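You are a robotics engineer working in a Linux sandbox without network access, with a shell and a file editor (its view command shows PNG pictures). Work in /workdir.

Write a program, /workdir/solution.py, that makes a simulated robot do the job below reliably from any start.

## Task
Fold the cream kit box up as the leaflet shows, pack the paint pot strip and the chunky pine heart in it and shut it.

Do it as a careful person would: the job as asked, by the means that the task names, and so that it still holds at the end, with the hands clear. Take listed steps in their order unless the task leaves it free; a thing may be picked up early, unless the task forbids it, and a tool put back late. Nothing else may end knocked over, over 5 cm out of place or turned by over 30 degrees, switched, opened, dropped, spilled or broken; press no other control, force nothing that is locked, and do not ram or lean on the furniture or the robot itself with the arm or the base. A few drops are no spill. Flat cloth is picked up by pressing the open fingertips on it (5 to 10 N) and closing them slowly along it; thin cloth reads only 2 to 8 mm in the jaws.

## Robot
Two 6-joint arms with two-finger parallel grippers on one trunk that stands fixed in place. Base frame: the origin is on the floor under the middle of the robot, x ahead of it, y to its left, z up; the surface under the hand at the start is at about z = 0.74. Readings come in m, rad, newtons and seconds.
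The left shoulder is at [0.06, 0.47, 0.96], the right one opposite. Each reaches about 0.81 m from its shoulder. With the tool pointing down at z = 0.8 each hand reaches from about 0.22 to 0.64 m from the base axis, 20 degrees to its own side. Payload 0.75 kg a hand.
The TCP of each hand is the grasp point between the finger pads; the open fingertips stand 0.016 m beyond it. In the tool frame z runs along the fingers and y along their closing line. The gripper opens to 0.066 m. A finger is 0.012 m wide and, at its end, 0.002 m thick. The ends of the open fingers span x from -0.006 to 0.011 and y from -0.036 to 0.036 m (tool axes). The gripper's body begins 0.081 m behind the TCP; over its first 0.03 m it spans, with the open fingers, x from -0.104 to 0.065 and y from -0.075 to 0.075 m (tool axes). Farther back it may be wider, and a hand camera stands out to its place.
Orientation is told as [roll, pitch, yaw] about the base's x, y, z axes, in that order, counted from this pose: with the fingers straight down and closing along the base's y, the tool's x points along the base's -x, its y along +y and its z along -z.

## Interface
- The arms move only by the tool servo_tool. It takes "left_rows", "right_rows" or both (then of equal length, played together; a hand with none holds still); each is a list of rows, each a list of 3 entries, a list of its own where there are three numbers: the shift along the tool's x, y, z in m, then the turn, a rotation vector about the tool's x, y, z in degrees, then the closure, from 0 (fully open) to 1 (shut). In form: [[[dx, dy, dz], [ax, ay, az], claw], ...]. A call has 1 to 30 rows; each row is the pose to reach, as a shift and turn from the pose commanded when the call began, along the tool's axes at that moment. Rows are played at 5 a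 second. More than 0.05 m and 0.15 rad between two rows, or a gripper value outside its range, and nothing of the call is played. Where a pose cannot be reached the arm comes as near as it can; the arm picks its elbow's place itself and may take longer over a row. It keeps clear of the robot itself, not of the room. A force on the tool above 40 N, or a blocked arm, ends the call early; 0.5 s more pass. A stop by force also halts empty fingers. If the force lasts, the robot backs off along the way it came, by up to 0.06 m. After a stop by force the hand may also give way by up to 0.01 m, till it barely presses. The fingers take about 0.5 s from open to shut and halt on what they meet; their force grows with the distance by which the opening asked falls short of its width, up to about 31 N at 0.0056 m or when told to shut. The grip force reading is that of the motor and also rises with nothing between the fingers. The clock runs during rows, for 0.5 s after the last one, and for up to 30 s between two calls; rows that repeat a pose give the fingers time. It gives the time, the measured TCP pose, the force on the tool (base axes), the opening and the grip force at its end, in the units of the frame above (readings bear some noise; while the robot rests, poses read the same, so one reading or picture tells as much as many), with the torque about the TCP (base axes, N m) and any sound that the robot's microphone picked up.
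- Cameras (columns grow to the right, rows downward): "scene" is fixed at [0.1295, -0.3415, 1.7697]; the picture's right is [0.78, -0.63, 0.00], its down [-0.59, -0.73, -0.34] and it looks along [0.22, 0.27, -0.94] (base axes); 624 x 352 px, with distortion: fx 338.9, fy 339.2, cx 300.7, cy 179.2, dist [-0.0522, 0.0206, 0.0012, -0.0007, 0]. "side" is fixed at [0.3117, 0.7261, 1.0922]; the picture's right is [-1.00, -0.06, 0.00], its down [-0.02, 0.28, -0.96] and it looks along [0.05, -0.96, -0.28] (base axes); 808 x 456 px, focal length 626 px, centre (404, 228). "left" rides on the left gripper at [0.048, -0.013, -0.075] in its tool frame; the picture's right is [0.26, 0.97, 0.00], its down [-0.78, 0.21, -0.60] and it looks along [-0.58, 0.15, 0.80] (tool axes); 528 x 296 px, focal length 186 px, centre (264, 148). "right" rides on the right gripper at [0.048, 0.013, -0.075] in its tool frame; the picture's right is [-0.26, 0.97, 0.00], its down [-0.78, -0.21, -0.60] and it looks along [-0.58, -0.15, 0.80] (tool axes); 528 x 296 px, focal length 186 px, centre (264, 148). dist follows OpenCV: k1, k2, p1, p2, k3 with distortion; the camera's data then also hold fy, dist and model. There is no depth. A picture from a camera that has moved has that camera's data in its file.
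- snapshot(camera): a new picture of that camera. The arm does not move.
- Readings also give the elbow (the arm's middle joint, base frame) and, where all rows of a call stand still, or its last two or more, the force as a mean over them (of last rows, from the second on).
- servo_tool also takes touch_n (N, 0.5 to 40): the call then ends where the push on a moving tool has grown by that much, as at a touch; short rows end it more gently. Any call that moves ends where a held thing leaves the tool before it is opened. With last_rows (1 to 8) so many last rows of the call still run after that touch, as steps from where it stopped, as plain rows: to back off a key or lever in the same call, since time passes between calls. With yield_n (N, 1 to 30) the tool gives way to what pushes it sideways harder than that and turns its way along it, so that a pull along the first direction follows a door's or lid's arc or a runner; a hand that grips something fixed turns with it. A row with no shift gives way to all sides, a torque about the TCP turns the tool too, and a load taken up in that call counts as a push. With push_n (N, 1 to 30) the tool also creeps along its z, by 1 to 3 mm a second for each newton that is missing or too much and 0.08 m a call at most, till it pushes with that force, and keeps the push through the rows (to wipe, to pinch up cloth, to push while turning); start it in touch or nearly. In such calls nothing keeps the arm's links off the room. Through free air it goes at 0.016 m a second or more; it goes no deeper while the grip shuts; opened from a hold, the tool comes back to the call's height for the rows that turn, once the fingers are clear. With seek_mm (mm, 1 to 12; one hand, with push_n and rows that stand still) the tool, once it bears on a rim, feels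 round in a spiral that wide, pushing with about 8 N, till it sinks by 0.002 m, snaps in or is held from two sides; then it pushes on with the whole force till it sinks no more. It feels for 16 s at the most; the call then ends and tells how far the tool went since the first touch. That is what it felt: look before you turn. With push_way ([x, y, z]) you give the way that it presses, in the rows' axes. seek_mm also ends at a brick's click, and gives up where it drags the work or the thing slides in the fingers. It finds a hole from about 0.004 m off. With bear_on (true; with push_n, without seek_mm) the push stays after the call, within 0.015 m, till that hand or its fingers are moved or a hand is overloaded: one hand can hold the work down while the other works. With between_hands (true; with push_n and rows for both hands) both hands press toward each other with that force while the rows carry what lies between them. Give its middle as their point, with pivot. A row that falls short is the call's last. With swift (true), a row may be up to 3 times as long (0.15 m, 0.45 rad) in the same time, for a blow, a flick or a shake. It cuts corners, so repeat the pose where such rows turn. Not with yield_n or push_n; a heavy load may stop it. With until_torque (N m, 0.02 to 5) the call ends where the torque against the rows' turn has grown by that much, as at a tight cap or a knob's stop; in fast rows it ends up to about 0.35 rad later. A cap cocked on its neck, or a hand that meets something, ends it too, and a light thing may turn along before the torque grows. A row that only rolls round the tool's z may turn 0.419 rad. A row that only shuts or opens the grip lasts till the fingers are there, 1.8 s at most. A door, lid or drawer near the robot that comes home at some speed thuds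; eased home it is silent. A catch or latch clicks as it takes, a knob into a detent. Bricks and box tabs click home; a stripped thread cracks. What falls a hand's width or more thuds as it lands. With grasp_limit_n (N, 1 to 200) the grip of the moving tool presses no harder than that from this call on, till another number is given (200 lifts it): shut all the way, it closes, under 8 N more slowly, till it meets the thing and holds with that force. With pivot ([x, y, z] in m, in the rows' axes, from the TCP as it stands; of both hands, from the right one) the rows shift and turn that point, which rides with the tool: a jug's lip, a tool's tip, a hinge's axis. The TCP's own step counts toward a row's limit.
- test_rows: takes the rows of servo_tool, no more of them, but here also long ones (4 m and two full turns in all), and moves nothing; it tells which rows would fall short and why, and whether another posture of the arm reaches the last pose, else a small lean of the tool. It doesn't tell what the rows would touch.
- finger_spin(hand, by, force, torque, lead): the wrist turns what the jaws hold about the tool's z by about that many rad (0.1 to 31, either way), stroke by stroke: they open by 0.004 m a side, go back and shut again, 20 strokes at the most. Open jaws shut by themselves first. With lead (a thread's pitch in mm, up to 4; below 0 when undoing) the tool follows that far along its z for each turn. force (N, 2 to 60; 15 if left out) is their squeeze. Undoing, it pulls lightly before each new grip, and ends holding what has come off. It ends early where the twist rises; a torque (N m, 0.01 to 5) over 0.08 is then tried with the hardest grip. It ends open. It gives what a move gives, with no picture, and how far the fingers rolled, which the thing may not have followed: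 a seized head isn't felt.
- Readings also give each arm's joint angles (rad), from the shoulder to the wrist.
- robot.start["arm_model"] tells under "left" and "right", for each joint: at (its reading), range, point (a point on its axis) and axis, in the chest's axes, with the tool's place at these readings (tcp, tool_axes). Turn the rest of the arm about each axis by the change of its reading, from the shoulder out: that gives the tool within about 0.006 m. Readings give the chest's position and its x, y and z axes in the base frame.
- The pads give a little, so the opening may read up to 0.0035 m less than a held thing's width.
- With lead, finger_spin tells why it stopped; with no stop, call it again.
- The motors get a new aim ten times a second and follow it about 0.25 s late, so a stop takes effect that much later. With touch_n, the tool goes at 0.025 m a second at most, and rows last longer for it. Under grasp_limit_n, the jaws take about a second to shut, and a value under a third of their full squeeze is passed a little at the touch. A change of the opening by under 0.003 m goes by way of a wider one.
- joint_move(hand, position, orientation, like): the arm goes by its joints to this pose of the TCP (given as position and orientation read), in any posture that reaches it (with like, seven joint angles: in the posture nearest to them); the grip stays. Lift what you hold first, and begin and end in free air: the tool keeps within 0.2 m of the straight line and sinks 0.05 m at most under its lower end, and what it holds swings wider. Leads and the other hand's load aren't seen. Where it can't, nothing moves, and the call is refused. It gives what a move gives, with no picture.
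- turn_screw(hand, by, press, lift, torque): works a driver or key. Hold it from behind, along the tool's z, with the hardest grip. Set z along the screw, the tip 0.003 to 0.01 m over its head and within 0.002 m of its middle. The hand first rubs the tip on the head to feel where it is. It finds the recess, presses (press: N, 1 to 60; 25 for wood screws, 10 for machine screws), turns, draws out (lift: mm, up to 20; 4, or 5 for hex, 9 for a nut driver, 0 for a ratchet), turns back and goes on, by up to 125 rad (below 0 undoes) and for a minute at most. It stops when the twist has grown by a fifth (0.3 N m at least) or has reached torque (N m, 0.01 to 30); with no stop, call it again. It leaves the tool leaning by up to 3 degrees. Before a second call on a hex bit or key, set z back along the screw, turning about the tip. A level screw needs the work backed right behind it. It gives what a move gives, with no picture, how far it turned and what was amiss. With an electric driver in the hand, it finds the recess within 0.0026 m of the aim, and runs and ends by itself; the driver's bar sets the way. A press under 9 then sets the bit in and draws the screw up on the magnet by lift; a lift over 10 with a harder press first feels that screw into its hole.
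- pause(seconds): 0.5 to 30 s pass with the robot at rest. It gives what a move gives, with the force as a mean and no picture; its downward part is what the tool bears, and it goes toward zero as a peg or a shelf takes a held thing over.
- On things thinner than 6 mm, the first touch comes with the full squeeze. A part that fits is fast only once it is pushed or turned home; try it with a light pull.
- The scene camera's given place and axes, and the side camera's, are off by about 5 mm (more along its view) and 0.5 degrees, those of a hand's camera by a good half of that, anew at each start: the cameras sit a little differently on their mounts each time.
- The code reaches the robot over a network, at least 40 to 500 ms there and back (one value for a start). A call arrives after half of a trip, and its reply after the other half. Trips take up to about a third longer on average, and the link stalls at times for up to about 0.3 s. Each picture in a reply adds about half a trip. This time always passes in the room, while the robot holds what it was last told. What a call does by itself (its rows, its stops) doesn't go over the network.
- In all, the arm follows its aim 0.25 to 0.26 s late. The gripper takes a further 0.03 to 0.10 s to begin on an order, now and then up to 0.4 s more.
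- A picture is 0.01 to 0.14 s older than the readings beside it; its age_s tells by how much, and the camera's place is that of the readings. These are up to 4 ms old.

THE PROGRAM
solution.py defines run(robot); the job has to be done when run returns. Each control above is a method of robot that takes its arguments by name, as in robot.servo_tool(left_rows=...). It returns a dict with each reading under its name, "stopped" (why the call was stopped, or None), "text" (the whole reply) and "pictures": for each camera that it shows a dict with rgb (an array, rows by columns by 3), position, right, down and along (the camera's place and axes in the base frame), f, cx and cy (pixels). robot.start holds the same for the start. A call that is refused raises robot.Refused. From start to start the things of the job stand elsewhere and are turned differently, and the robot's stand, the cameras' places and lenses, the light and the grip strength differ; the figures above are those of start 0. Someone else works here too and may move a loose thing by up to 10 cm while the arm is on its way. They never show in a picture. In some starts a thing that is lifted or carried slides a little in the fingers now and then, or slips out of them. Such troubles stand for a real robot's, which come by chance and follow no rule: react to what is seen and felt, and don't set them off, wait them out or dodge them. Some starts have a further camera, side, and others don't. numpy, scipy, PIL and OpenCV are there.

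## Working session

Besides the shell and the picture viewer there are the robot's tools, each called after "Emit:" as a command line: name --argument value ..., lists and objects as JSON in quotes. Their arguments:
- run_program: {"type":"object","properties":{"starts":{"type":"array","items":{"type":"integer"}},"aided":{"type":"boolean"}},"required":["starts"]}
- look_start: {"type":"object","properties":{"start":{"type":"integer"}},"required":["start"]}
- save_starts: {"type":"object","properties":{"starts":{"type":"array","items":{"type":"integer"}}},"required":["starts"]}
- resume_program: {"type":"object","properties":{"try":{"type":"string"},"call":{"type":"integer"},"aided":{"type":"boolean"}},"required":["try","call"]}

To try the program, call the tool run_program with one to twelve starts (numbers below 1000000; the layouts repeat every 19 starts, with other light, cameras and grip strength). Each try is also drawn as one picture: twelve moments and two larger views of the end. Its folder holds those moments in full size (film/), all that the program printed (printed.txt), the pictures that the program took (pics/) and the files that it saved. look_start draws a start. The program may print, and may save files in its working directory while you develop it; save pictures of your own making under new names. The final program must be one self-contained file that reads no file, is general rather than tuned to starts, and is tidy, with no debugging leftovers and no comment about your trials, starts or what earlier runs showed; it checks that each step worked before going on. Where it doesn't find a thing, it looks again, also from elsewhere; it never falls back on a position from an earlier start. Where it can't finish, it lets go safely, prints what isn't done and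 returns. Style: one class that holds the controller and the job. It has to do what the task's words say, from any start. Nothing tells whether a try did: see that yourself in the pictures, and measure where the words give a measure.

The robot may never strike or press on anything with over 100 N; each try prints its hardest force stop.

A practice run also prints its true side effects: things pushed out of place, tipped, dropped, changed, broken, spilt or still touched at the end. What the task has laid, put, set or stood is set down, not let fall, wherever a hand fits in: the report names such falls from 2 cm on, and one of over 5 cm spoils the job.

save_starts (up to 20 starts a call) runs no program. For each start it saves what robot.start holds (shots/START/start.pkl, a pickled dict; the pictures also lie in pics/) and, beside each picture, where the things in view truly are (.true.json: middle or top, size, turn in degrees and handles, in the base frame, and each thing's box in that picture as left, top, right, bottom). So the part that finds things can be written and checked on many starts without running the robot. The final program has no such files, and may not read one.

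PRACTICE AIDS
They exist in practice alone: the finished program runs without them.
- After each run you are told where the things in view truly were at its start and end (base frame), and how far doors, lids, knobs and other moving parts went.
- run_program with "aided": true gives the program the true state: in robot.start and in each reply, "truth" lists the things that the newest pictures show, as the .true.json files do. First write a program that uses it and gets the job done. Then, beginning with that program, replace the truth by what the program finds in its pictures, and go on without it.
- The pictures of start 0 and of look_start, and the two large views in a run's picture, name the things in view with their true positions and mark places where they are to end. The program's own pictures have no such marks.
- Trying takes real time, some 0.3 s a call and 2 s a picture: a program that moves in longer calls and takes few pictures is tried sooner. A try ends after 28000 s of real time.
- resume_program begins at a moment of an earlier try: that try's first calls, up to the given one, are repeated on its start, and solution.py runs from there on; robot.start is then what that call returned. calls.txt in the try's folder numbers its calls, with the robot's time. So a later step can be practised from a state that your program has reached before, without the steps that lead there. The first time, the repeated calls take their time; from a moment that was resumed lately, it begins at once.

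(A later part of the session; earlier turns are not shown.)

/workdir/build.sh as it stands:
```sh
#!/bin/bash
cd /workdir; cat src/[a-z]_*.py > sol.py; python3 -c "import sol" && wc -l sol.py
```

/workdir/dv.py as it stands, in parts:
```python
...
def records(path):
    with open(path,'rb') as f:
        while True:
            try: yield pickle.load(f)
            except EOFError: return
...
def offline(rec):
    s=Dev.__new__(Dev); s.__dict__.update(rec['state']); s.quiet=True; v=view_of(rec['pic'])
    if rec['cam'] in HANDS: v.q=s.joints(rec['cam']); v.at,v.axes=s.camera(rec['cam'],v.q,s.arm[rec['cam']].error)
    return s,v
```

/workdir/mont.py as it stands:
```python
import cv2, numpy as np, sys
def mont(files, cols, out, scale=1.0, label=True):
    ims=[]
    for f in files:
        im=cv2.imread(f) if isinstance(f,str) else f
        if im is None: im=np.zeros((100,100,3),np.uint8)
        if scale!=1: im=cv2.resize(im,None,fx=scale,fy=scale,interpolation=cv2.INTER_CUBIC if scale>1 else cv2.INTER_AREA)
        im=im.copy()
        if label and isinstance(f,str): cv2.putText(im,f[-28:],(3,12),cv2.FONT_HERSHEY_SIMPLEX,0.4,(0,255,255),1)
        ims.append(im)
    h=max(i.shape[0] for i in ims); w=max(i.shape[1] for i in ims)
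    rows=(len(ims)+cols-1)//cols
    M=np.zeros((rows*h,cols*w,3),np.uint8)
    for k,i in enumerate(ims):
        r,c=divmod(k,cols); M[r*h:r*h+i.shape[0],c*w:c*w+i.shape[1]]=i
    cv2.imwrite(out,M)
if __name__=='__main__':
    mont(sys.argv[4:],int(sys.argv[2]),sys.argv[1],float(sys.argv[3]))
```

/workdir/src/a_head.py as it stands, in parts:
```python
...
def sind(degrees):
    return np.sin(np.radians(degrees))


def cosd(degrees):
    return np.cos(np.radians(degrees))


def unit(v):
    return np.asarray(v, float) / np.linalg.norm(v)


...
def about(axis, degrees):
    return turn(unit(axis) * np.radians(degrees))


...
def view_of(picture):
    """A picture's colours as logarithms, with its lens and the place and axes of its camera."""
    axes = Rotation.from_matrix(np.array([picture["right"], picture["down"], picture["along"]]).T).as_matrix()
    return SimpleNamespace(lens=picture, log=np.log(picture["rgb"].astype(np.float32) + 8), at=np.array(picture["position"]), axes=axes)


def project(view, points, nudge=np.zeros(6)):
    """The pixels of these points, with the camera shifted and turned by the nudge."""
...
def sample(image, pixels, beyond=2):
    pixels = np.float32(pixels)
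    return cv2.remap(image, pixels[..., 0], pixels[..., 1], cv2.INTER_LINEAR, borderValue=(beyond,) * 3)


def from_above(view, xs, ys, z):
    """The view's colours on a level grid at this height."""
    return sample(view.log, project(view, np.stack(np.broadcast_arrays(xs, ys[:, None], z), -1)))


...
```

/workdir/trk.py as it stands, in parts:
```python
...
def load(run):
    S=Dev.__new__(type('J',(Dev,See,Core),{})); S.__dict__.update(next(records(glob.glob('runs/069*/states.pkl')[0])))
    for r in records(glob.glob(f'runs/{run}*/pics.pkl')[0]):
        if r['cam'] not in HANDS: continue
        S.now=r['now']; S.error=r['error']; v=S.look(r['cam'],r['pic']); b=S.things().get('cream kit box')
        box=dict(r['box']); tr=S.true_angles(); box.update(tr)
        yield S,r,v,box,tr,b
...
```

Emit:
run_program --starts '[3,7,13,17]' --aided true

```text
start 3: the program ran to its end; ended at 66 s after 34 calls; force stops 0; side effects: none; picture: runs/078_start3/film.png
truly, at the start (base frame, m): cream kit box middle [0.311, -0.225, 0.741], turned 156.0 degrees; paint pot strip middle [0.315, 0.099, 0.752], turned -149.0 degrees; cream kit box inside top [0.31, -0.227, 0.742], turned 156.0 degrees; chunky pine heart middle [0.576, -0.069, 0.75], turned -84.0 degrees; cream kit box back wall middle [0.267, -0.323, 0.741], turned to -0.0 degrees (shut 90.0, open 0.0); cream kit box left back ear middle [0.361, -0.364, 0.741], turned to 0.0 degrees (shut 90.0, open 0.0); cream kit box right front ear middle [0.26, -0.086, 0.741], turned to -0.0 degrees (shut 90.0, open 0.0); cream kit box left side middle [0.404, -0.267, 0.741], turned to -0.0 degrees (shut 90.0, open 0.0); cream kit box inner wall middle [0.377, -0.075, 0.741], turned to -0.0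 degrees (shut 90.0, open 0.0); cream kit box lid middle [0.226, -0.417, 0.741], turned to 0.0 degrees (shut 90.0, open 0.0); cream kit box left lid wing middle [0.309, -0.458, 0.741], turned to 0.0 degrees (shut 90.0, open 0.0); cream kit box wall top middle [0.366, -0.101, 0.741], turned to -0.0 degrees (shut 90.0, open 0.0); cream kit box front wall middle [0.354, -0.127, 0.741], turned to -0.0 degrees (shut 90.0, open 0.0); cream kit box right side middle [0.217, -0.184, 0.741], turned to -0.0 degrees (shut 90.0, open 0.0); cream kit box left front ear middle [0.448, -0.169, 0.741], turned to -0.0 degrees (shut 90.0, open 0.0); cream kit box lid flap middle [0.186, -0.507, 0.741], turned to 0.0 degrees (shut 90.0, open 0.0)
truly, at the end (base frame, m): cream kit box middle [0.311, -0.225, 0.741], turned 156.0 degrees; paint pot strip middle [0.315, 0.099, 0.752], turned -149.0 degrees; cream kit box inside top [0.31, -0.227, 0.742], turned 156.0 degrees; chunky pine heart middle [0.576, -0.069, 0.75], turned -84.0 degrees; cream kit box inner wall middle [0.377, -0.075, 0.741], turned to -0.0 degrees (shut 90.0, open 0.0); cream kit box right front ear middle [0.26, -0.086, 0.741], turned to -0.0 degrees (shut 90.0, open 0.0); cream kit box wall top middle [0.366, -0.101, 0.741], turned to -0.0 degrees (shut 90.0, open 0.0); cream kit box left lid wing middle [0.309, -0.458, 0.741], turned to 0.0 degrees (shut 90.0, open 0.0); cream kit box left back ear middle [0.361, -0.364, 0.741], turned to 0.0 degrees (shut 90.0, open 0.0); cream kit box lid middle [0.226, -0.417, 0.741], turned to 0.0 degrees (shut 90.0, open 0.0); cream kit box back wall middle [0.267, -0.323, 0.741], turned to -0.0 degrees (shut 90.0, open 0.0); cream kit box front wall middle [0.354, -0.127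, 0.741], turned to -0.0 degrees (shut 90.0, open 0.0); blue sock middle [0.549, 0.145, 0.744], its own corners (two of the hem, then the upper outer ends) [[0.408, 0.182, 0.745], [0.541, 0.079, 0.745], [0.701, 0.152, 0.746], [0.674, 0.202, 0.747]], the middle of its top edge [0.521, 0.15, 0.741], 100% lying open; blue sock middle [0.549, 0.24, 0.744], its own corners (two of the hem, then the upper outer ends) [[0.408, 0.277, 0.745], [0.541, 0.174, 0.745], [0.701, 0.247, 0.746], [0.674, 0.297, 0.747]], the middle of its top edge [0.521, 0.245, 0.741], 100% lying open; cream kit box lid flap middle [0.186, -0.507, 0.741], turned to 0.0 degrees (shut 90.0, open 0.0); cream kit box left side middle [0.404, -0.267, 0.741], turned to -0.0 degrees (shut 90.0, open 0.0)
truly, parts that move: cream kit box back wall turns from 90 (shut) to 0 (open) degrees: -0 at the start, -0 to -0 on the way, -0 at the end; cream kit box left back ear turns from 90 (shut) to 0 (open) degrees: 0 at the start, 0 to 0 on the way, 0 at the end; cream kit box right front ear turns from 90 (shut) to 0 (open) degrees: -0 at the start, -0 to -0 on the way, -0 at the end; cream kit box left side turns from 90 (shut) to 0 (open) degrees: -0 at the start, -0 to -0 on the way, -0 at the end; cream kit box inner wall turns from 90 (shut) to 0 (open) degrees: -0 at the start, -0 to -0 on the way, -0 at the end; cream kit box lid turns from 90 (shut) to 0 (open) degrees: 0 at the start, 0 to 0 on the way, 0 at the end; cream kit box left lid wing turns from 90 (shut) to 0 (open) degrees: 0 at the start, 0 to 0 on the way, 0 at the end; cream kit box wall top turns from 90 (shut) to 0 (open) degrees: -0 at the start, -0 to -0 on the way, -0 at the end

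start 7: the program ran to its end; ended at 62 s after 36 calls; force stops 0; side effects: none; picture: runs/078_start7/film.png
truly, at the start (base frame, m): cream kit box middle [0.417, -0.063, 0.741], turned -165.0 degrees; paint pot strip middle [0.696, 0.164, 0.752], turned -79.0 degrees; cream kit box inside top [0.417, -0.065, 0.742], turned -165.0 degrees; chunky pine heart middle [0.308, 0.175, 0.75], turned -155.0 degrees; cream kit box right side middle [0.318, -0.09, 0.741], turned to -0.0 degrees (shut 90.0, open 0.0); cream kit box right back ear middle [0.346, -0.193, 0.741], turned to 0.0 degrees (shut 90.0, open 0.0); cream kit box inner wall middle [0.373, 0.096, 0.741], turned to -0.0 degrees (shut 90.0, open 0.0); cream kit box right front ear middle [0.29, 0.013, 0.741], turned to -0.0 degrees (shut 90.0, open 0.0); cream kit box back wall middle [0.445, -0.166, 0.741], turned to -0.0 degrees (shut 90.0, open 0.0); cream kit box wall top middle [0.381, 0.068, 0.741], turned to -0.0 degrees (shut 90.0, open 0.0); cream kit box front wall middle [0.389, 0.04, 0.741], turned to -0.0 degrees (shut 90.0, open 0.0); cream kit box left front ear middle [0.487, 0.067, 0.741], turned to -0.0 degrees (shut 90.0, open 0.0); cream kit box left side middle [0.516, -0.036, 0.741], turned to -0.0 degrees (shut 90.0, open 0.0); cream kit box right lid wing middle [0.383, -0.293, 0.741], turned to 0.0 degrees (shut 90.0, open 0.0); cream kit box left back ear middle [0.543, -0.139, 0.741], turned to 0.0 degrees (shut 90.0, open 0.0); cream kit box lid middle [0.472, -0.265, 0.741], turned to 0.0 degrees (shut 90.0, open 0.0)
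truly, at the end (base frame, m): cream kit box middle [0.417, -0.063, 0.741], turned -165.0 degrees; paint pot strip middle [0.696, 0.164, 0.752], turned -79.0 degrees; cream kit box inside top [0.417, -0.065, 0.742], turned -165.0 degrees; chunky pine heart middle [0.308, 0.175, 0.75], turned -155.0 degrees; cream kit box inner wall middle [0.373, 0.096, 0.741], turned to -0.0 degrees (shut 90.0, open 0.0); cream kit box wall top middle [0.381, 0.068, 0.741], turned to -0.0 degrees (shut 90.0, open 0.0); cream kit box front wall middle [0.389, 0.04, 0.741], turned to -0.0 degrees (shut 90.0, open 0.0); cream kit box right front ear middle [0.29, 0.013, 0.741], turned to -0.0 degrees (shut 90.0, open 0.0); cream kit box left front ear middle [0.487, 0.067, 0.741], turned to -0.0 degrees (shut 90.0, open 0.0); cream kit box right lid wing middle [0.383, -0.293, 0.741], turned to 0.0 degrees (shut 90.0, open 0.0); cream kit box right side middle [0.318, -0.09, 0.741], turned to -0.0 degrees (shut 90.0, open 0.0); cream kit box lid flap middle [0.498, -0.36, 0.741], turned to 0.0 degrees (shut 90.0, open 0.0); cream kit box right back ear middle [0.346, -0.193, 0.741], turned to 0.0 degrees (shut 90.0, open 0.0); cream kit box left side middle [0.516, -0.036, 0.741], turned to -0.0 degrees (shut 90.0, open 0.0); cream kit box lid middle [0.472, -0.265, 0.741], turned to 0.0 degrees (shut 90.0, open 0.0); cream kit box back wall middle [0.445, -0.166, 0.741], turned to -0.0 degrees (shut 90.0, open 0.0)
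truly, parts that move: cream kit box right side turns from 90 (shut) to 0 (open) degrees: -0 at the start, -0 to -0 on the way, -0 at the end; cream kit box right back ear turns from 90 (shut) to 0 (open) degrees: 0 at the start, 0 to 0 on the way, 0 at the end; cream kit box inner wall turns from 90 (shut) to 0 (open) degrees: -0 at the start, -0 to -0 on the way, -0 at the end; cream kit box right front ear turns from 90 (shut) to 0 (open) degrees: -0 at the start, -0 to -0 on the way, -0 at the end; cream kit box back wall turns from 90 (shut) to 0 (open) degrees: -0 at the start, -0 to -0 on the way, -0 at the end; cream kit box wall top turns from 90 (shut) to 0 (open) degrees: -0 at the start, -0 to -0 on the way, -0 at the end; cream kit box front wall turns from 90 (shut) to 0 (open) degrees: -0 at the start, -0 to -0 on the way, -0 at the end; cream kit box left front ear turns from 90 (shut) to 0 (open) degrees: -0 at the start, -0 to -0 on the way, -0 at the end

start 13: the program ran to its end; ended at 60 s after 36 calls; force stops 0; side effects: none; picture: runs/078_start13/film.png
truly, at the start (base frame, m): cream kit box middle [0.297, -0.171, 0.741], turned -164.0 degrees; paint pot strip middle [0.331, 0.137, 0.752], turned -127.0 degrees; cream kit box inside top [0.297, -0.172, 0.742], turned -164.0 degrees; chunky pine heart middle [0.49, 0.011, 0.75], turned -56.0 degrees; cream kit box left front ear middle [0.367, -0.04, 0.741], turned to -0.0 degrees (shut 90.0, open 0.0); cream kit box inner wall middle [0.253, -0.012, 0.741], turned to -0.0 degrees (shut 90.0, open 0.0); cream kit box wall top middle [0.261, -0.039, 0.741], turned to -0.0 degrees (shut 90.0, open 0.0); cream kit box back wall middle [0.326, -0.274, 0.741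], turned to -0.0 degrees (shut 90.0, open 0.0); cream kit box left side middle [0.396, -0.143, 0.741], turned to -0.0 degrees (shut 90.0, open 0.0); cream kit box left back ear middle [0.424, -0.246, 0.741], turned to 0.0 degrees (shut 90.0, open 0.0); cream kit box front wall middle [0.268, -0.068, 0.741], turned to -0.0 degrees (shut 90.0, open 0.0); kit box leaflet middle [0.584, -0.302, 0.873], turned -88.0 degrees; cream kit box right side middle [0.198, -0.198, 0.741], turned to -0.0 degrees (shut 90.0, open 0.0); cream kit box right back ear middle [0.227, -0.301, 0.741], turned to 0.0 degrees (shut 90.0, open 0.0); cream kit box lid middle [0.353, -0.372, 0.741], turned to 0.0 degrees (shut 90.0, open 0.0); cream kit box left lid wing middle [0.443, -0.351, 0.741], turned to 0.0 degrees (shut 90.0, open 0.0)
truly, at the end (base frame, m): cream kit box middle [0.297, -0.171, 0.741], turned -164.0 degrees; paint pot strip middle [0.331, 0.137, 0.752], turned -127.0 degrees; cream kit box inside top [0.297, -0.172, 0.742], turned -164.0 degrees; chunky pine heart middle [0.49, 0.011, 0.75], turned -56.0 degrees; cream kit box left front ear middle [0.367, -0.04, 0.741], turned to -0.0 degrees (shut 90.0, open 0.0); cream kit box left side middle [0.396, -0.143, 0.741], turned to -0.0 degrees (shut 90.0, open 0.0); blue sock middle [0.549, 0.245, 0.744], its own corners (two of the hem, then the upper outer ends) [[0.408, 0.283, 0.745], [0.541, 0.18, 0.745], [0.701, 0.252, 0.746], [0.674, 0.303, 0.747]], the middle of its top edge [0.521, 0.25, 0.741], 100% lying open; cream kit box inner wall middle [0.253, -0.012, 0.741], turned to -0.0 degrees (shut 90.0, open 0.0); cream kit box wall top middle [0.261, -0.039, 0.741], turned to -0.0 degrees (shut 90.0, open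 0.0); cream kit box front wall middle [0.268, -0.068, 0.741], turned to -0.0 degrees (shut 90.0, open 0.0); cream kit box right lid wing middle [0.265, -0.401, 0.741], turned to 0.0 degrees (shut 90.0, open 0.0); cream kit box lid middle [0.353, -0.372, 0.741], turned to 0.0 degrees (shut 90.0, open 0.0); cream kit box lid flap middle [0.379, -0.467, 0.741], turned to 0.0 degrees (shut 90.0, open 0.0); cream kit box right back ear middle [0.227, -0.301, 0.741], turned to 0.0 degrees (shut 90.0, open 0.0); cream kit box back wall middle [0.326, -0.274, 0.741], turned to -0.0 degrees (shut 90.0, open 0.0); cream kit box left lid wing middle [0.443, -0.351, 0.741], turned to 0.0 degrees (shut 90.0, open 0.0)
truly, parts that move: cream kit box left front ear turns from 90 (shut) to 0 (open) degrees: -0 at the start, -0 to -0 on the way, -0 at the end; cream kit box inner wall turns from 90 (shut) to 0 (open) degrees: -0 at the start, -0 to -0 on the way, -0 at the end; cream kit box wall top turns from 90 (shut) to 0 (open) degrees: -0 at the start, -0 to -0 on the way, -0 at the end; cream kit box back wall turns from 90 (shut) to 0 (open) degrees: -0 at the start, -0 to -0 on the way, -0 at the end; cream kit box left side turns from 90 (shut) to 0 (open) degrees: -0 at the start, -0 to -0 on the way, -0 at the end; cream kit box left back ear turns from 90 (shut) to 0 (open) degrees: 0 at the start, 0 to 0 on the way, 0 at the end; cream kit box front wall turns from 90 (shut) to 0 (open) degrees: -0 at the start, -0 to -0 on the way, -0 at the end; cream kit box right side turns from 90 (shut) to 0 (open) degrees: -0 at the start, -0 to -0 on the way, -0 at the end

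start 17: the program ran to its end; ended at 71 s after 36 calls; force stops 0; side effects: none; picture: runs/078_start17/film.png
truly, at the start (base frame, m): cream kit box middle [0.37, -0.332, 0.741], turned -166.0 degrees; paint pot strip middle [0.339, 0.101, 0.752], turned -161.0 degrees; cream kit box inside top [0.37, -0.334, 0.742], turned -166.0 degrees; chunky pine heart middle [0.369, 0.026, 0.75], turned 178.0 degrees; cream kit box inner wall middle [0.331, -0.172, 0.741], turned to -0.0 degrees (shut 90.0, open 0.0); cream kit box back wall middle [0.395, -0.436, 0.741], turned to -0.0 degrees (shut 90.0, open 0.0); cream kit box wall top middle [0.337, -0.2, 0.741], turned to -0.0 degrees (shut 90.0, open 0.0); cream kit box right back ear middle [0.295, -0.46, 0.741], turned to 0.0 degrees (shut 90.0, open 0.0); cream kit box left back ear middle [0.494, -0.411, 0.741], turned to 0.0 degrees (shut 90.0, open 0.0); cream kit box front wall middle [0.344, -0.228, 0.741], turned to -0.0 degrees (shut 90.0, open 0.0); cream kit box lid middle [0.419, -0.536, 0.741], turned to 0.0 degrees (shut 90.0, open 0.0); cream kit box right side middle [0.27, -0.357, 0.741], turned to -0.0 degrees (shut 90.0, open 0.0); cream kit box left side middle [0.469, -0.308, 0.741], turned to -0.0 degrees (shut 90.0, open 0.0); cream kit box right lid wing middle [0.33, -0.561, 0.741], turned to 0.0 degrees (shut 90.0, open 0.0); cream kit box right front ear middle [0.245, -0.253, 0.741], turned to -0.0 degrees (shut 90.0, open 0.0); cream kit box left front ear middle [0.444, -0.204, 0.741], turned to -0.0 degrees (shut 90.0, open 0.0)
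truly, at the end (base frame, m): cream kit box middle [0.37, -0.332, 0.741], turned -166.0 degrees; paint pot strip middle [0.339, 0.101, 0.752], turned -161.0 degrees; cream kit box inside top [0.37, -0.334, 0.742], turned -166.0 degrees; chunky pine heart middle [0.369, 0.026, 0.75], turned 178.0 degrees; cream kit box inner wall middle [0.331, -0.172, 0.741], turned to -0.0 degrees (shut 90.0, open 0.0); cream kit box right side middle [0.27, -0.357, 0.741], turned to -0.0 degrees (shut 90.0, open 0.0); cream kit box right back ear middle [0.295, -0.46, 0.741], turned to 0.0 degrees (shut 90.0, open 0.0); cream kit box wall top middle [0.337, -0.2, 0.741], turned to -0.0 degrees (shut 90.0, open 0.0); cream kit box back wall middle [0.395, -0.436, 0.741], turned to -0.0 degrees (shut 90.0, open 0.0); cream kit box left front ear middle [0.444, -0.204, 0.741], turned to -0.0 degrees (shut 90.0, open 0.0); cream kit box front wall middle [0.344, -0.228, 0.741], turned to -0.0 degrees (shut 90.0, open 0.0); blue sock middle [0.599, 0.195, 0.744], its own corners (two of the hem, then the upper outer ends) [[0.458, 0.232, 0.745], [0.591, 0.129, 0.745], [0.751, 0.202, 0.746], [0.724, 0.252, 0.747]], the middle of its top edge [0.571, 0.2, 0.741], 100% lying open; cream kit box right front ear middle [0.245, -0.253, 0.741], turned to -0.0 degrees (shut 90.0, open 0.0); cream kit box right lid wing middle [0.33, -0.561, 0.741], turned to 0.0 degrees (shut 90.0, open 0.0); cream kit box lid middle [0.419, -0.536, 0.741], turned to 0.0 degrees (shut 90.0, open 0.0); cream kit box left side middle [0.469, -0.308, 0.741], turned to -0.0 degrees (shut 90.0, open 0.0)
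truly, parts that move: cream kit box inner wall turns from 90 (shut) to 0 (open) degrees: -0 at the start, -0 to -0 on the way, -0 at the end; cream kit box back wall turns from 90 (shut) to 0 (open) degrees: -0 at the start, -0 to -0 on the way, -0 at the end; cream kit box wall top turns from 90 (shut) to 0 (open) degrees: -0 at the start, -0 to -0 on the way, -0 at the end; cream kit box right back ear turns from 90 (shut) to 0 (open) degrees: 0 at the start, 0 to 0 on the way, 0 at the end; cream kit box left back ear turns from 90 (shut) to 0 (open) degrees: 0 at the start, 0 to 0 on the way, 0 at the end; cream kit box front wall turns from 90 (shut) to 0 (open) degrees: -0 at the start, -0 to -0 on the way, -0 at the end; cream kit box lid turns from 90 (shut) to 0 (open) degrees: 0 at the start, 0 to 0 on the way, 0 at the end; cream kit box right side turns from 90 (shut) to 0 (open) degrees: -0 at the start, -0 to -0 on the way, -0 at the end
```

```bash
cd /workdir; for d in $(ls -d runs/* | tail -4); do echo $d; cut -c1-200 $d/log.txt; done
```

```text
runs/078_start13
[4 4] scene [-1 -1 -1] 1797952446.6985154
[26 47] cal r0.5 r0.5 r0.8 r0.8 r0.6 l0.8 l1.3 l1.3 l1.1 off [7 3 0]
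[26 47]   l [-0.5, -0.9, 0.2, -1.2, 0.8, 0.5, 0.9, -2.4, -1.6, 1.0, 1.3, -2.1, -0.1, 0.4, -0.1]
[26 47]   r [0.5, 0.0, 0.3, -0.7, -3.1, -1.2, -0.9, 2.4, 2.3, 2.9, 0.0, 2.5, 0.1, 0.4, 0.0]
[36 60] end 1797952501.8408537 55.142338514328 3.240080053
runs/078_start17
[4 6] scene [  2 -12   1] 1797952445.2311308
[26 55] cal r1.0 r0.6 r1.3 r1.2 r0.9 l1.9 l0.6 off [-1  2  0]
[26 55]   l [1.1, 0.4, -0.6, -2.9, -0.2, 0.7, -2.4, 0.4, 1.1, -4.0, -0.1, 3.7, -0.1, 0.0, -0.0]
[26 55]   r [-1.4, -0.3, -0.0, 4.3, 1.5, -2.2, 2.4, -0.4, -1.0, -1.4, -3.5, 3.1, -0.2, -0.1, 0.1]
[36 70] end 1797952506.1774342 60.946303844451904 3.162338195
runs/078_start3
[4 5] scene [-7  1  0] 1797952442.9639032
[26 53] cal r0.3 r0.3 r0.7 r0.7 r0.5 l1.1 l0.8 l1.5 l1.1 off [7 1 0]
[26 53]   l [-0.7, 0.4, 0.1, -0.7, -0.6, -0.0, 0.7, -2.9, 3.0, 0.6, -0.5, -2.0, -0.1, 0.4, -0.0]
[26 53]   r [0.1, -0.0, 0.4, -1.1, -2.9, 1.3, -0.7, 2.9, 2.0, 1.1, 0.5, 0.6, -0.1, 0.1, 0.2]
[34 66] FAIL a place is out of the left arm's reach
[34 66] end 1797952499.8578427 56.89393973350525 3.320959036
runs/078_start7
[4 4] scene [ 3 -5  0] 1797952445.1162486
[26 48] cal r0.4 r0.4 r0.5 r0.4 r0.7 l0.7 l1.5 l2.7 l1.8 l0.9 off [6 0 0]
[26 48]   l [0.3, -0.1, -0.1, -0.2, -2.3, 1.0, -0.9, 1.2, 0.7, 1.4, 3.6, -2.2, -0.1, 0.4, 0.0]
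[26 48]   r [-0.6, -0.1, -0.1, 1.9, -1.1, -0.5, 0.9, -1.2, 0.3, -4.6, -1.6, 2.5, 0.1, 0.4, 0.2]
[36 62] end 1797952497.3735056 52.25725722312927 3.32662098
```

```bash
cd /workdir; python3 mont.py v/a.png 5 0.6 $(for s in 3 7 13 17; do ls runs/078_start$s/pics/*left.png | tail -5; done)
```

```text
(no output)
```

View /workdir/v/a.png

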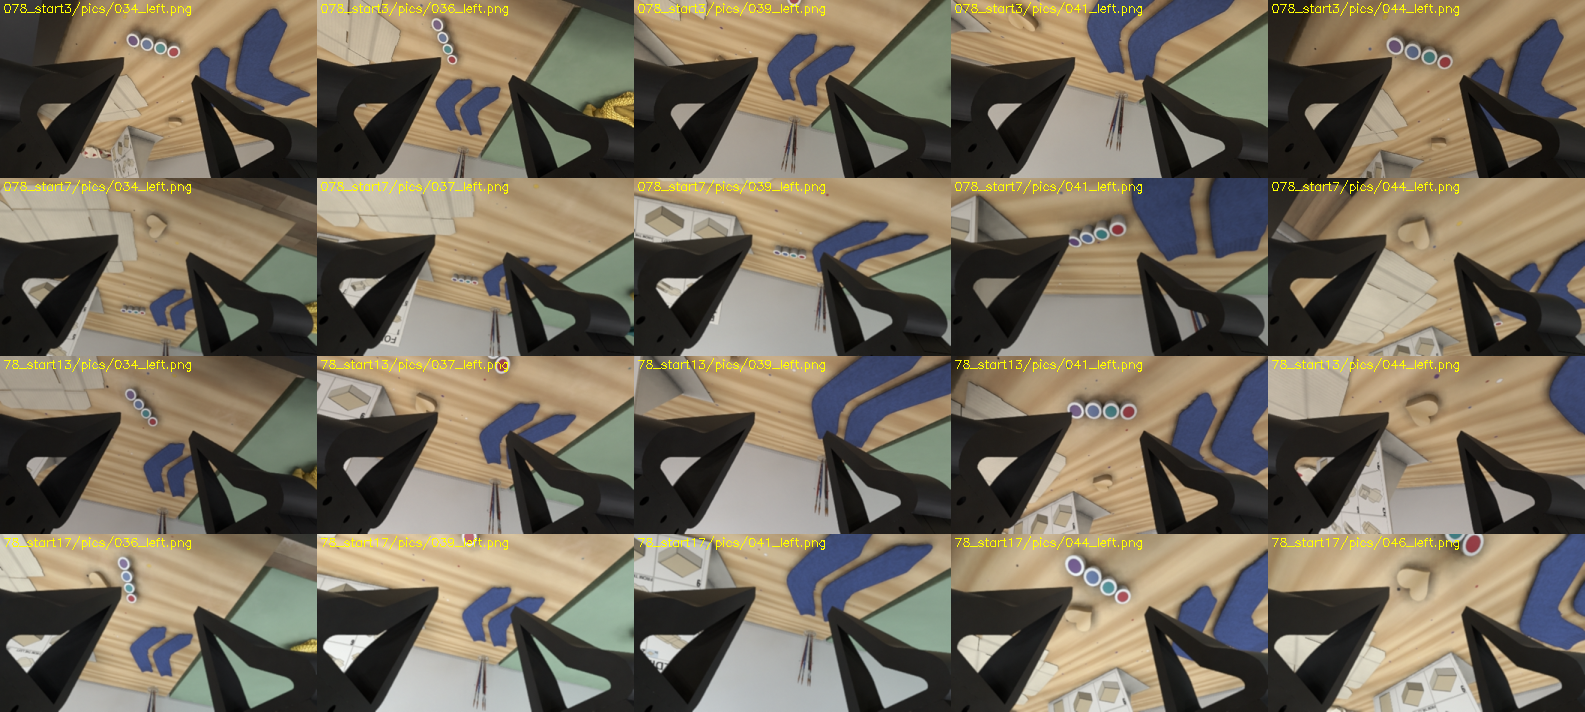

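```bash
cd /workdir; cat > t4.py <<'E'
from dv import *
import json
def arc(x,y,r,a,b,n,sign=-1):
    t=np.linspace(a,b,n); d=np.c_[cosd(t),sind(t)]; return np.c_[[x,y]+r*d,sign*d]
def heart():
    half=[arc(13.8,10,15,-43,150,16)]
    a,b=np.array([1.5,-23.5]),half[0][0,:2]; n=unit(b-a)[::-1]*[-1,1]
    half.append(np.c_[np.linspace(a,b,11)[:-1],np.tile(n,(10,1))]); half=np.vstack(half)
    return np.vstack([half,half*[-1,1,-1,1]])
def strip():
    return np.vstack([arc(x,0,r,0,337.5,16,s) for x in (-42,-14,14,42) for r,s in ((13,-1),(9.3,1))])
OUT={'chunky pine heart':(heart(),0.76,360),'paint pot strip':(strip(),0.764,180)}
def slopes(view,xs,ys,z,G0=0.012,W=(0.3,0.3,0.4)):
    c=from_above(view,xs,ys,z); cell=1000*(xs[1]-xs[0]); v=cv2.GaussianBlur(c@np.float32(W),(0,0),0.8)
    g=np.stack([cv2.Sobel(v,-1,1-k,k)/8/cell for k in (0,1)],-1)
    lit=cv2.erode(np.uint8(c.max(-1)>np.log(60)),np.ones((5,5)))
    return g/np.sqrt((g*g).sum(-1,keepdims=True)+G0**2)*lit[...,None]
def match(view,name,xs,ys,yaws,**k):
    o,z,_=OUT[name]; g=slopes(view,xs,ys,z,**k); cell=1000*(xs[1]-xs[0]); h=int(60/cell)+1; out=[]
    for yaw in yaws:
        R=about(Z,yaw)[:2,:2]; p=np.rint(o[:,:2]@R.T/cell).astype(int)+h; K=np.zeros((2*h+1,2*h+1,2),np.float32)
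        np.add.at(K,(p[:,1],p[:,0]),o[:,2:]@R.T/len(o))
        out.append(sum(cv2.filter2D(g[...,k],-1,K[...,k],borderType=cv2.BORDER_CONSTANT) for k in (0,1)))
    return np.array(out)
def cases():
    for s in range(19):
        st=pickle.load(open(f'shots/{s}/start.pkl','rb'))
        T={}
        for cam in ('scene','left','right'):
            t=json.load(open(f'shots/{s}/pics/000_{cam}.true.json')); T.update({x['name']:x for x in (t if isinstance(t,list) else t['things'])})
        yield f'{s}scene',view_of(st['pictures']['scene']),T,0.015
        yield f'{s}left',view_of(st['pictures']['left']),T,0.05
def runcases():
    for d in sorted(glob.glob('runs/078*')):
        R=list(records(d+'/pics.pkl')); T={}
        for r in R: T.update({t['name']:t for t in r['state']['now']['truth']})
        for r in [R[0]]+R[-5:]:
            yield d[14:]+r['cam'][0]+str(r['call']),offline(r)[1],T,0.016
if __name__=='__main__':
  xs,ys=np.arange(0.22,0.78,0.002),np.arange(-0.2,0.42,0.002)
  for opt in (dict(),dict(G0=0.025),dict(W=(0,0,1)),dict(G0=0.006)):
   print(opt)
   for name in OUT:
    row=[]
    for tag,v,T,tol in list(runcases())+[c for c in cases() if 'left' in c[0]]:
        if name not in T: continue
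        yaws=np.arange(0,OUT[name][2],10 if 'heart' in name else 4); S=match(v,name,xs,ys,yaws,**opt); m=S.max(0); c=T[name]['centre']
        near=np.hypot(xs-c[0],ys[:,None]-c[1]); a,b=m[near<tol].max(),m[near>tol+0.035].max()
        row.append((tag,a,b))
    if not opt: print(name,' '.join(f'{t}:{a*100:.0f}/{b*100:.0f}' for t,a,b in row))
    r=np.array([x[1:] for x in row]); print(name,(r[:,0]>r[:,1]).sum(),np.median(r[r[:,0]>r[:,1]],0),r[:,1].max())
E
timeout 500 python3 t4.py
```

```text
{}
chunky pine heart 13s4:86/67 13l28:0/62 13l30:79/70 13l32:10/59 13l34:74/72 13l36:76/57 17s4:89/58 17l28:48/71 17l30:9/71 17l32:0/68 17l34:86/69 17l36:89/65 3s4:84/72 3l26:72/70 3l28:0/67 3l30:24/65 3l32:79/63 3l34:55/67 7s4:81/74 7l28:85/65 7l30:0/66 7l32:0/73 7l34:0/62 7l36:82/59 0left:92/70 1left:89/53 2left:78/63 3left:62/62 4left:85/73 5left:40/60 6left:86/73 7left:41/68 8left:0/54 9left:49/59 10left:87/64 11left:80/69 12left:86/64 13left:54/63 14left:90/71 15left:87/70 16left:77/67 17left:82/72 18left:83/65
chunky pine heart 27 [0.83589909 0.66835595] 0.7384856528969481
paint pot strip 13s4:90/44 13l28:83/43 13l30:23/25 13l32:0/18 13l34:77/41 13l36:0/16 17s4:74/44 17l28:73/47 17l30:13/16 17l32:0/20 17l34:84/49 17l36:18/20 3s4:69/38 3l26:90/47 3l28:93/44 3l30:7/19 3l32:0/18 3l34:94/46 7s4:81/43 7l28:69/35 7l30:73/36 7l32:81/38 7l34:86/44 7l36:18/21 0left:81/26 1left:61/23 2left:90/28 3left:77/22 4left:87/26 5left:88/24 6left:75/26 7left:68/26 8left:0/14 9left:82/28 10left:77/27 11left:35/25 12left:82/26 13left:91/23 14left:80/27 15left:65/17 16left:66/25 17left:74/24 18left:80/27
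paint pot strip 33 [0.80310742 0.27600701] 0.48557175553036824
{'G0': 0.025}
chunky pine heart 25 [0.73967178 0.58262852] 0.6453097040267256
paint pot strip 33 [0.74411049 0.2472823 ] 0.452774830531839
{'W': (0, 0, 1)}
chunky pine heart 25 [0.83913126 0.69111582] 0.7822585722088475
paint pot strip 33 [0.74542799 0.28735737] 0.45626833384207166
{'G0': 0.006}
chunky pine heart 26 [0.88872103 0.74159678] 0.8355389477067117
paint pot strip 33 [0.82028166 0.29930335] 0.4980515495172685
```

```bash
cd /workdir; cat > t5.py <<'E'
from t4 import *
def wood(view):
    log=cv2.GaussianBlur(view.log,(0,0),1); pale=log[...,2]-log[...,0]; lit=log.mean(2)>np.log(60)
    d=pale-np.percentile(pale[log.mean(2)>np.log(90)],12)
    return np.float32(lit&(d>-0.3)&(d<0.27))
xs,ys=np.arange(0.22,0.78,0.002),np.arange(-0.2,0.42,0.002); name='chunky pine heart'; row=[]; ims=[]
for tag,v,T,tol in list(runcases())+list(cases()):
    w=wood(v)
    if tag in ('13l30','13l36','7l34','3l26','17l34','7s4','5left','15left','11left'): ims.append(cv2.resize(np.uint8(v.lens['rgb'][...,::-1]*(0.35+0.65*w[...,None])*[1,1,1]+(1-w[...,None])*[80,0,0]),(480,270)))
    if name not in T: continue
    P=project(v,np.stack(np.broadcast_arrays(xs,ys[:,None],0.76),-1)); f=cv2.blur(sample(w,P,0),(21,21))
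    m=match(v,name,xs,ys,np.arange(0,360,10)).max(0)*f**2; c=T[name]['centre']
    near=np.hypot(xs-c[0],ys[:,None]-c[1]); row.append((tag,m[near<tol].max(),m[near>tol+0.035].max()))
print(' '.join(f'{t}:{a*100:.0f}/{b*100:.0f}' for t,a,b in row))
cv2.imwrite('v/a.png',np.vstack([np.hstack(ims[i:i+3]) for i in (0,3,6)]))
E
timeout 500 python3 t5.py
```

```text
13s4:86/55 13l28:0/62 13l30:79/57 13l32:0/56 13l34:74/62 13l36:76/57 17s4:89/55 17l28:28/59 17l30:0/71 17l32:0/68 17l34:86/60 17l36:89/57 3s4:84/60 3l26:72/61 3l28:0/60 3l30:8/65 3l32:79/61 3l34:55/57 7s4:81/57 7l28:85/59 7l30:0/60 7l32:0/59 7l34:0/54 7l36:82/50 0scene:16/66 0left:92/51 1scene:65/60 1left:89/53 2scene:85/52 2left:78/58 3scene:84/61 3left:53/57 4scene:73/56 4left:85/56 5scene:81/52 5left:31/54 6scene:77/59 6left:86/66 7scene:81/60 7left:41/57 8scene:88/51 8left:0/50 9scene:70/57 9left:49/54 10scene:82/64 10left:87/54 11scene:77/57 11left:80/54 12scene:91/62 12left:86/63 13scene:88/55 13left:54/63 14scene:87/53 14left:90/57 15scene:89/62 15left:87/68 16scene:76/60 16left:73/62 17scene:88/55 17left:82/56 18scene:73/51 18left:83/54
```

View /workdir/v/a.png

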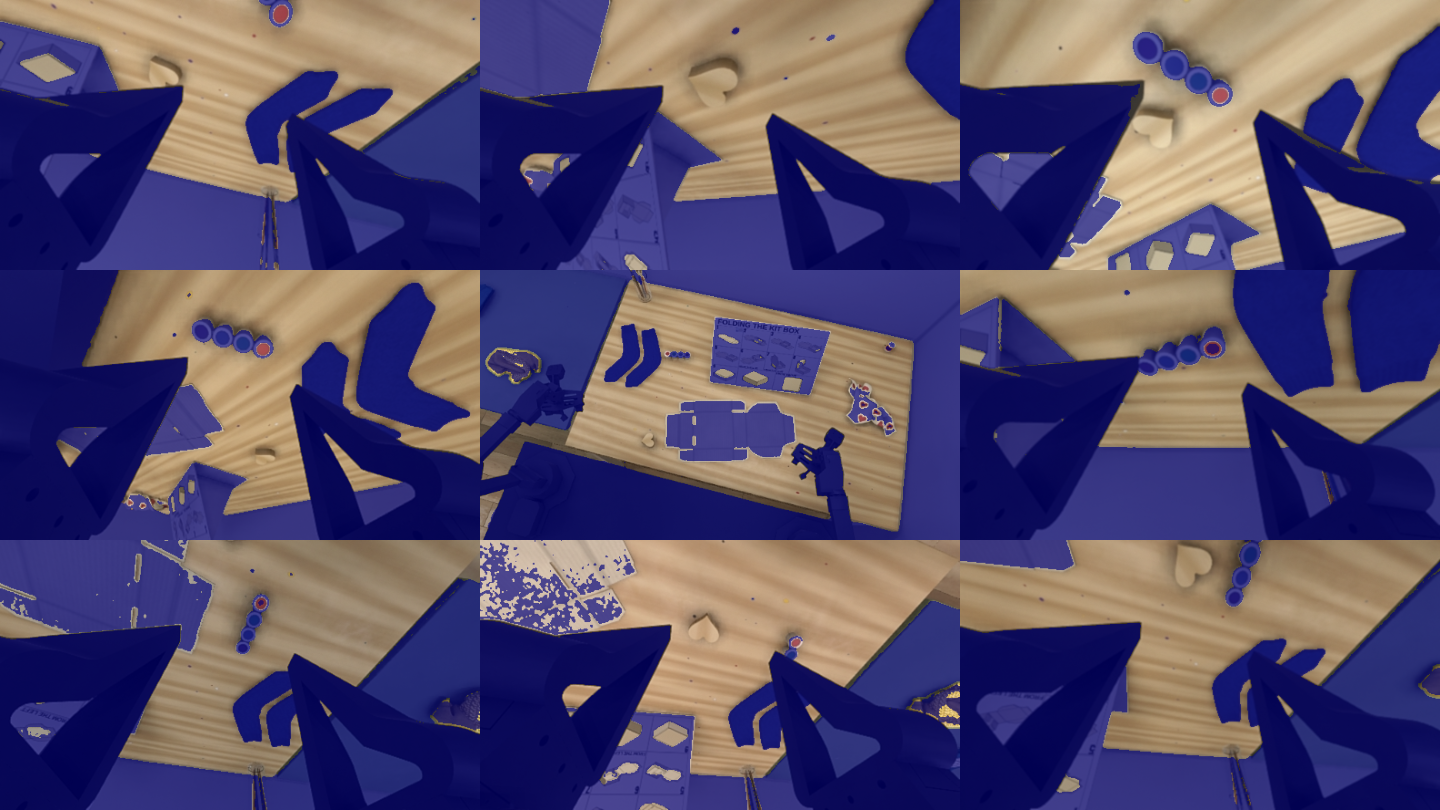

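```bash
cd /workdir; cat > t5.py <<'E'
from t4 import *
def wood(view):
    log=cv2.GaussianBlur(view.log,(0,0),1); pale=log[...,2]-log[...,0]; lit=log.mean(2)>np.log(60)
    d=pale-np.percentile(pale[log.mean(2)>np.log(90)],12)
    return np.float32(lit&(d>-0.3)&(d<0.27))
def match(view,name,xs,ys,yaws,**k):
    o,z,_=OUT[name]; g=slopes(view,xs,ys,z,**k); cell=1000*(xs[1]-xs[0]); h=int(abs(o[:,:2]).max()*1.1/cell)+1; out=[]
    grp=(np.degrees(np.arctan2(o[:,3],o[:,2]))+30)%180//60
    for yaw in yaws:
        R=about(Z,yaw)[:2,:2]; S=[]
        for i in range(3):
            q=o[grp==i]; p=np.rint(q[:,:2]@R.T/cell).astype(int)+h; K=np.zeros((2*h+1,2*h+1,2),np.float32)
            np.add.at(K,(p[:,1],p[:,0]),q[:,2:]@R.T/len(q))
            S.append(sum(cv2.filter2D(g[...,k],-1,K[...,k],borderType=cv2.BORDER_CONSTANT) for k in (0,1)))
        out.append(np.min(S,0))
    return np.array(out)
xs,ys=np.arange(0.22,0.78,0.002),np.arange(-0.2,0.42,0.002); name='chunky pine heart'; row=[]; t0=time.time()
for tag,v,T,tol in list(runcases())+list(cases()):
    w=wood(v)
    if name not in T: continue
    P=project(v,np.stack(np.broadcast_arrays(xs,ys[:,None],0.76),-1)); f=cv2.blur(sample(w,P,0),(15,15))
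    m=match(v,name,xs,ys,np.arange(0,360,10),G0=0.016).max(0)*f**2; c=T[name]['centre']
    near=np.hypot(xs-c[0],ys[:,None]-c[1]); row.append((tag,m[near<tol].max(),m[near>tol+0.035].max()))
print(' '.join(f'{t}:{a*100:.0f}/{b*100:.0f}' for t,a,b in row),time.time()-t0)
for tag,v,T,tol in runcases():
  for name in OUT:
    if name not in T or tag[-2:] not in('34','36','32'): continue
    c=T[name]['centre']; xs,ys=c[0]+np.arange(-.09,.09,.001),c[1]+np.arange(-.09,.09,.001); yaws=np.arange(0,OUT[name][2],3)
    S=match(v,name,xs,ys,yaws,G0=0.016); k,j,i=np.unravel_index(S.argmax(),S.shape)
    if S.max()>0.4: print(tag,name[:6],round(S.max(),2),mm([xs[i]-c[0],ys[j]-c[1]]),(yaws[k]-T[name]['yaw']+90)%OUT[name][2]-90)
E
timeout 500 python3 t5.py
```

```text
13s4:81/51 13l28:0/49 13l30:74/47 13l32:0/43 13l34:57/55 13l36:72/45 17s4:80/46 17l28:26/53 17l30:0/59 17l32:0/57 17l34:78/45 17l36:68/45 3s4:74/49 3l26:52/49 3l28:0/51 3l30:5/52 3l32:65/51 3l34:41/50 7s4:73/56 7l28:74/48 7l30:0/48 7l32:0/47 7l34:0/45 7l36:75/44 0scene:10/71 0left:87/42 1scene:53/55 1left:80/41 2scene:80/44 2left:71/44 3scene:74/48 3left:48/51 4scene:54/47 4left:76/49 5scene:70/47 5left:24/44 6scene:61/49 6left:81/59 7scene:72/53 7left:34/48 8scene:83/39 8left:0/40 9scene:61/45 9left:32/40 10scene:64/50 10left:82/45 11scene:75/54 11left:69/49 12scene:83/51 12left:79/51 13scene:82/50 13left:40/49 14scene:82/46 14left:84/59 15scene:82/52 15left:83/55 16scene:66/48 16left:62/49 17scene:80/47 17left:72/48 18scene:65/44 18left:75/52 70.41165494918823
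13l34 chunky 0.7 [5. 3.] -7.0
13l34 paint  0.91 [6. 3.] -2.0
13l36 chunky 0.81 [8. 4.] -4.0
17l34 chunky 0.87 [-1.  4.] -1.0
17l34 paint  0.98 [0. 1.] -1.0
17l36 chunky 0.85 [-1.  3.] -1.0
3l32 chunky 0.74 [ 1. 12.] 0.0
3l34 chunky 0.54 [2. 7.] 3.0
3l34 paint  0.99 [7. 1.] -1.0
7l32 paint  0.77 [ 8. -1.] 1.0
7l34 paint  0.9 [10. -2.] 1.0
7l36 chunky 0.9 [7. 2.] -1.0
```

```bash
cd /workdir; cat > t5.py <<'E'
from t4 import *
import t4
def wood(view):
    log=cv2.GaussianBlur(view.log,(0,0),1); pale=log[...,2]-log[...,0]; lit=log.mean(2)>np.log(60)
    d=pale-np.percentile(pale[log.mean(2)>np.log(90)],12)
    return np.float32(lit&(d>-0.3)&(d<0.27))
def slopes(view,xs,ys,z,G0=0.012,W=(0.3,0.3,0.4),HP=0,B=1.6):
    c=from_above(view,xs,ys,z); cell=1000*(xs[1]-xs[0]); v=cv2.GaussianBlur(c@np.float32(W),(0,0),B/cell)
    g=np.stack([cv2.Sobel(v,-1,1-k,k)/8/cell for k in (0,1)],-1)
    lit=cv2.erode(np.uint8(c.max(-1)>np.log(60)),np.ones((5,5)))
    g=g/np.sqrt((g*g).sum(-1,keepdims=True)+G0**2)*lit[...,None]
    if HP: g=g-HP*cv2.GaussianBlur(g,(0,0),8/cell)
    return g
t4.slopes=slopes
xs,ys=np.arange(0.22,0.78,0.002),np.arange(-0.2,0.42,0.002); name='chunky pine heart'
C=[c for c in list(runcases())+list(cases()) if name in c[2] and c[0] not in '13l28 13l32 17l28 17l30 17l32 3l28 3l30 7l30 7l32 7l34 0scene 8left 5left 7left 9left 13left 3left 3l34'.split()]
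for opt in (dict(),dict(G0=.03),dict(W=(1,0,0)),dict(W=(1,0,0),G0=.025),dict(W=(1.6,0,-.6)),dict(W=(1.6,0,-.6),G0=.025),dict(W=(1,0,0),HP=.7),dict(W=(2,0,-1),G0=.02,B=1.2)):
  row=[]
  for tag,v,T,tol in C:
    P=project(v,np.stack(np.broadcast_arrays(xs,ys[:,None],0.76),-1)); f=cv2.blur(sample(wood(v),P,0),(15,15))
    m=match(v,name,xs,ys,np.arange(0,360,10),**opt).max(0)*f**2; c=T[name]['centre']
    near=np.hypot(xs-c[0],ys[:,None]-c[1]); row.append((m[near<tol].max(),m[near>tol+0.035].max()))
  r=np.array(row); print(opt,'true',np.percentile(r[:,0],[0,10,50]).round(2),'false',np.percentile(r[:,1],[50,90,100]).round(2),'ratio',np.percentile(r[:,0]/r[:,1],[0,10,50]).round(2))
E
timeout 550 python3 t5.py
```

```text
{} true [0.65 0.73 0.84] false [0.61 0.68 0.73] ratio [1.04 1.17 1.35]
{'G0': 0.03} true [0.51 0.59 0.7 ] false [0.46 0.53 0.6 ] ratio [1.11 1.25 1.45]
{'W': (1, 0, 0)} true [0.65 0.73 0.83] false [0.58 0.64 0.7 ] ratio [1.16 1.24 1.39]
{'W': (1, 0, 0), 'G0': 0.025} true [0.51 0.61 0.72] false [0.49 0.57 0.63] ratio [1.02 1.2  1.39]
{'W': (1.6, 0, -0.6)} true [0.62 0.71 0.82] false [0.55 0.61 0.66] ratio [1.12 1.25 1.46]
{'W': (1.6, 0, -0.6), 'G0': 0.025} true [0.45 0.55 0.69] false [0.49 0.56 0.61] ratio [0.92 1.08 1.35]
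{'W': (1, 0, 0), 'HP': 0.7} true [0.54 0.64 0.79] false [0.42 0.49 0.55] ratio [1.39 1.48 1.79]
{'W': (2, 0, -1), 'G0': 0.02, 'B': 1.2} true [0.45 0.54 0.74] false [0.51 0.58 0.61] ratio [0.84 1.07 1.41]
```

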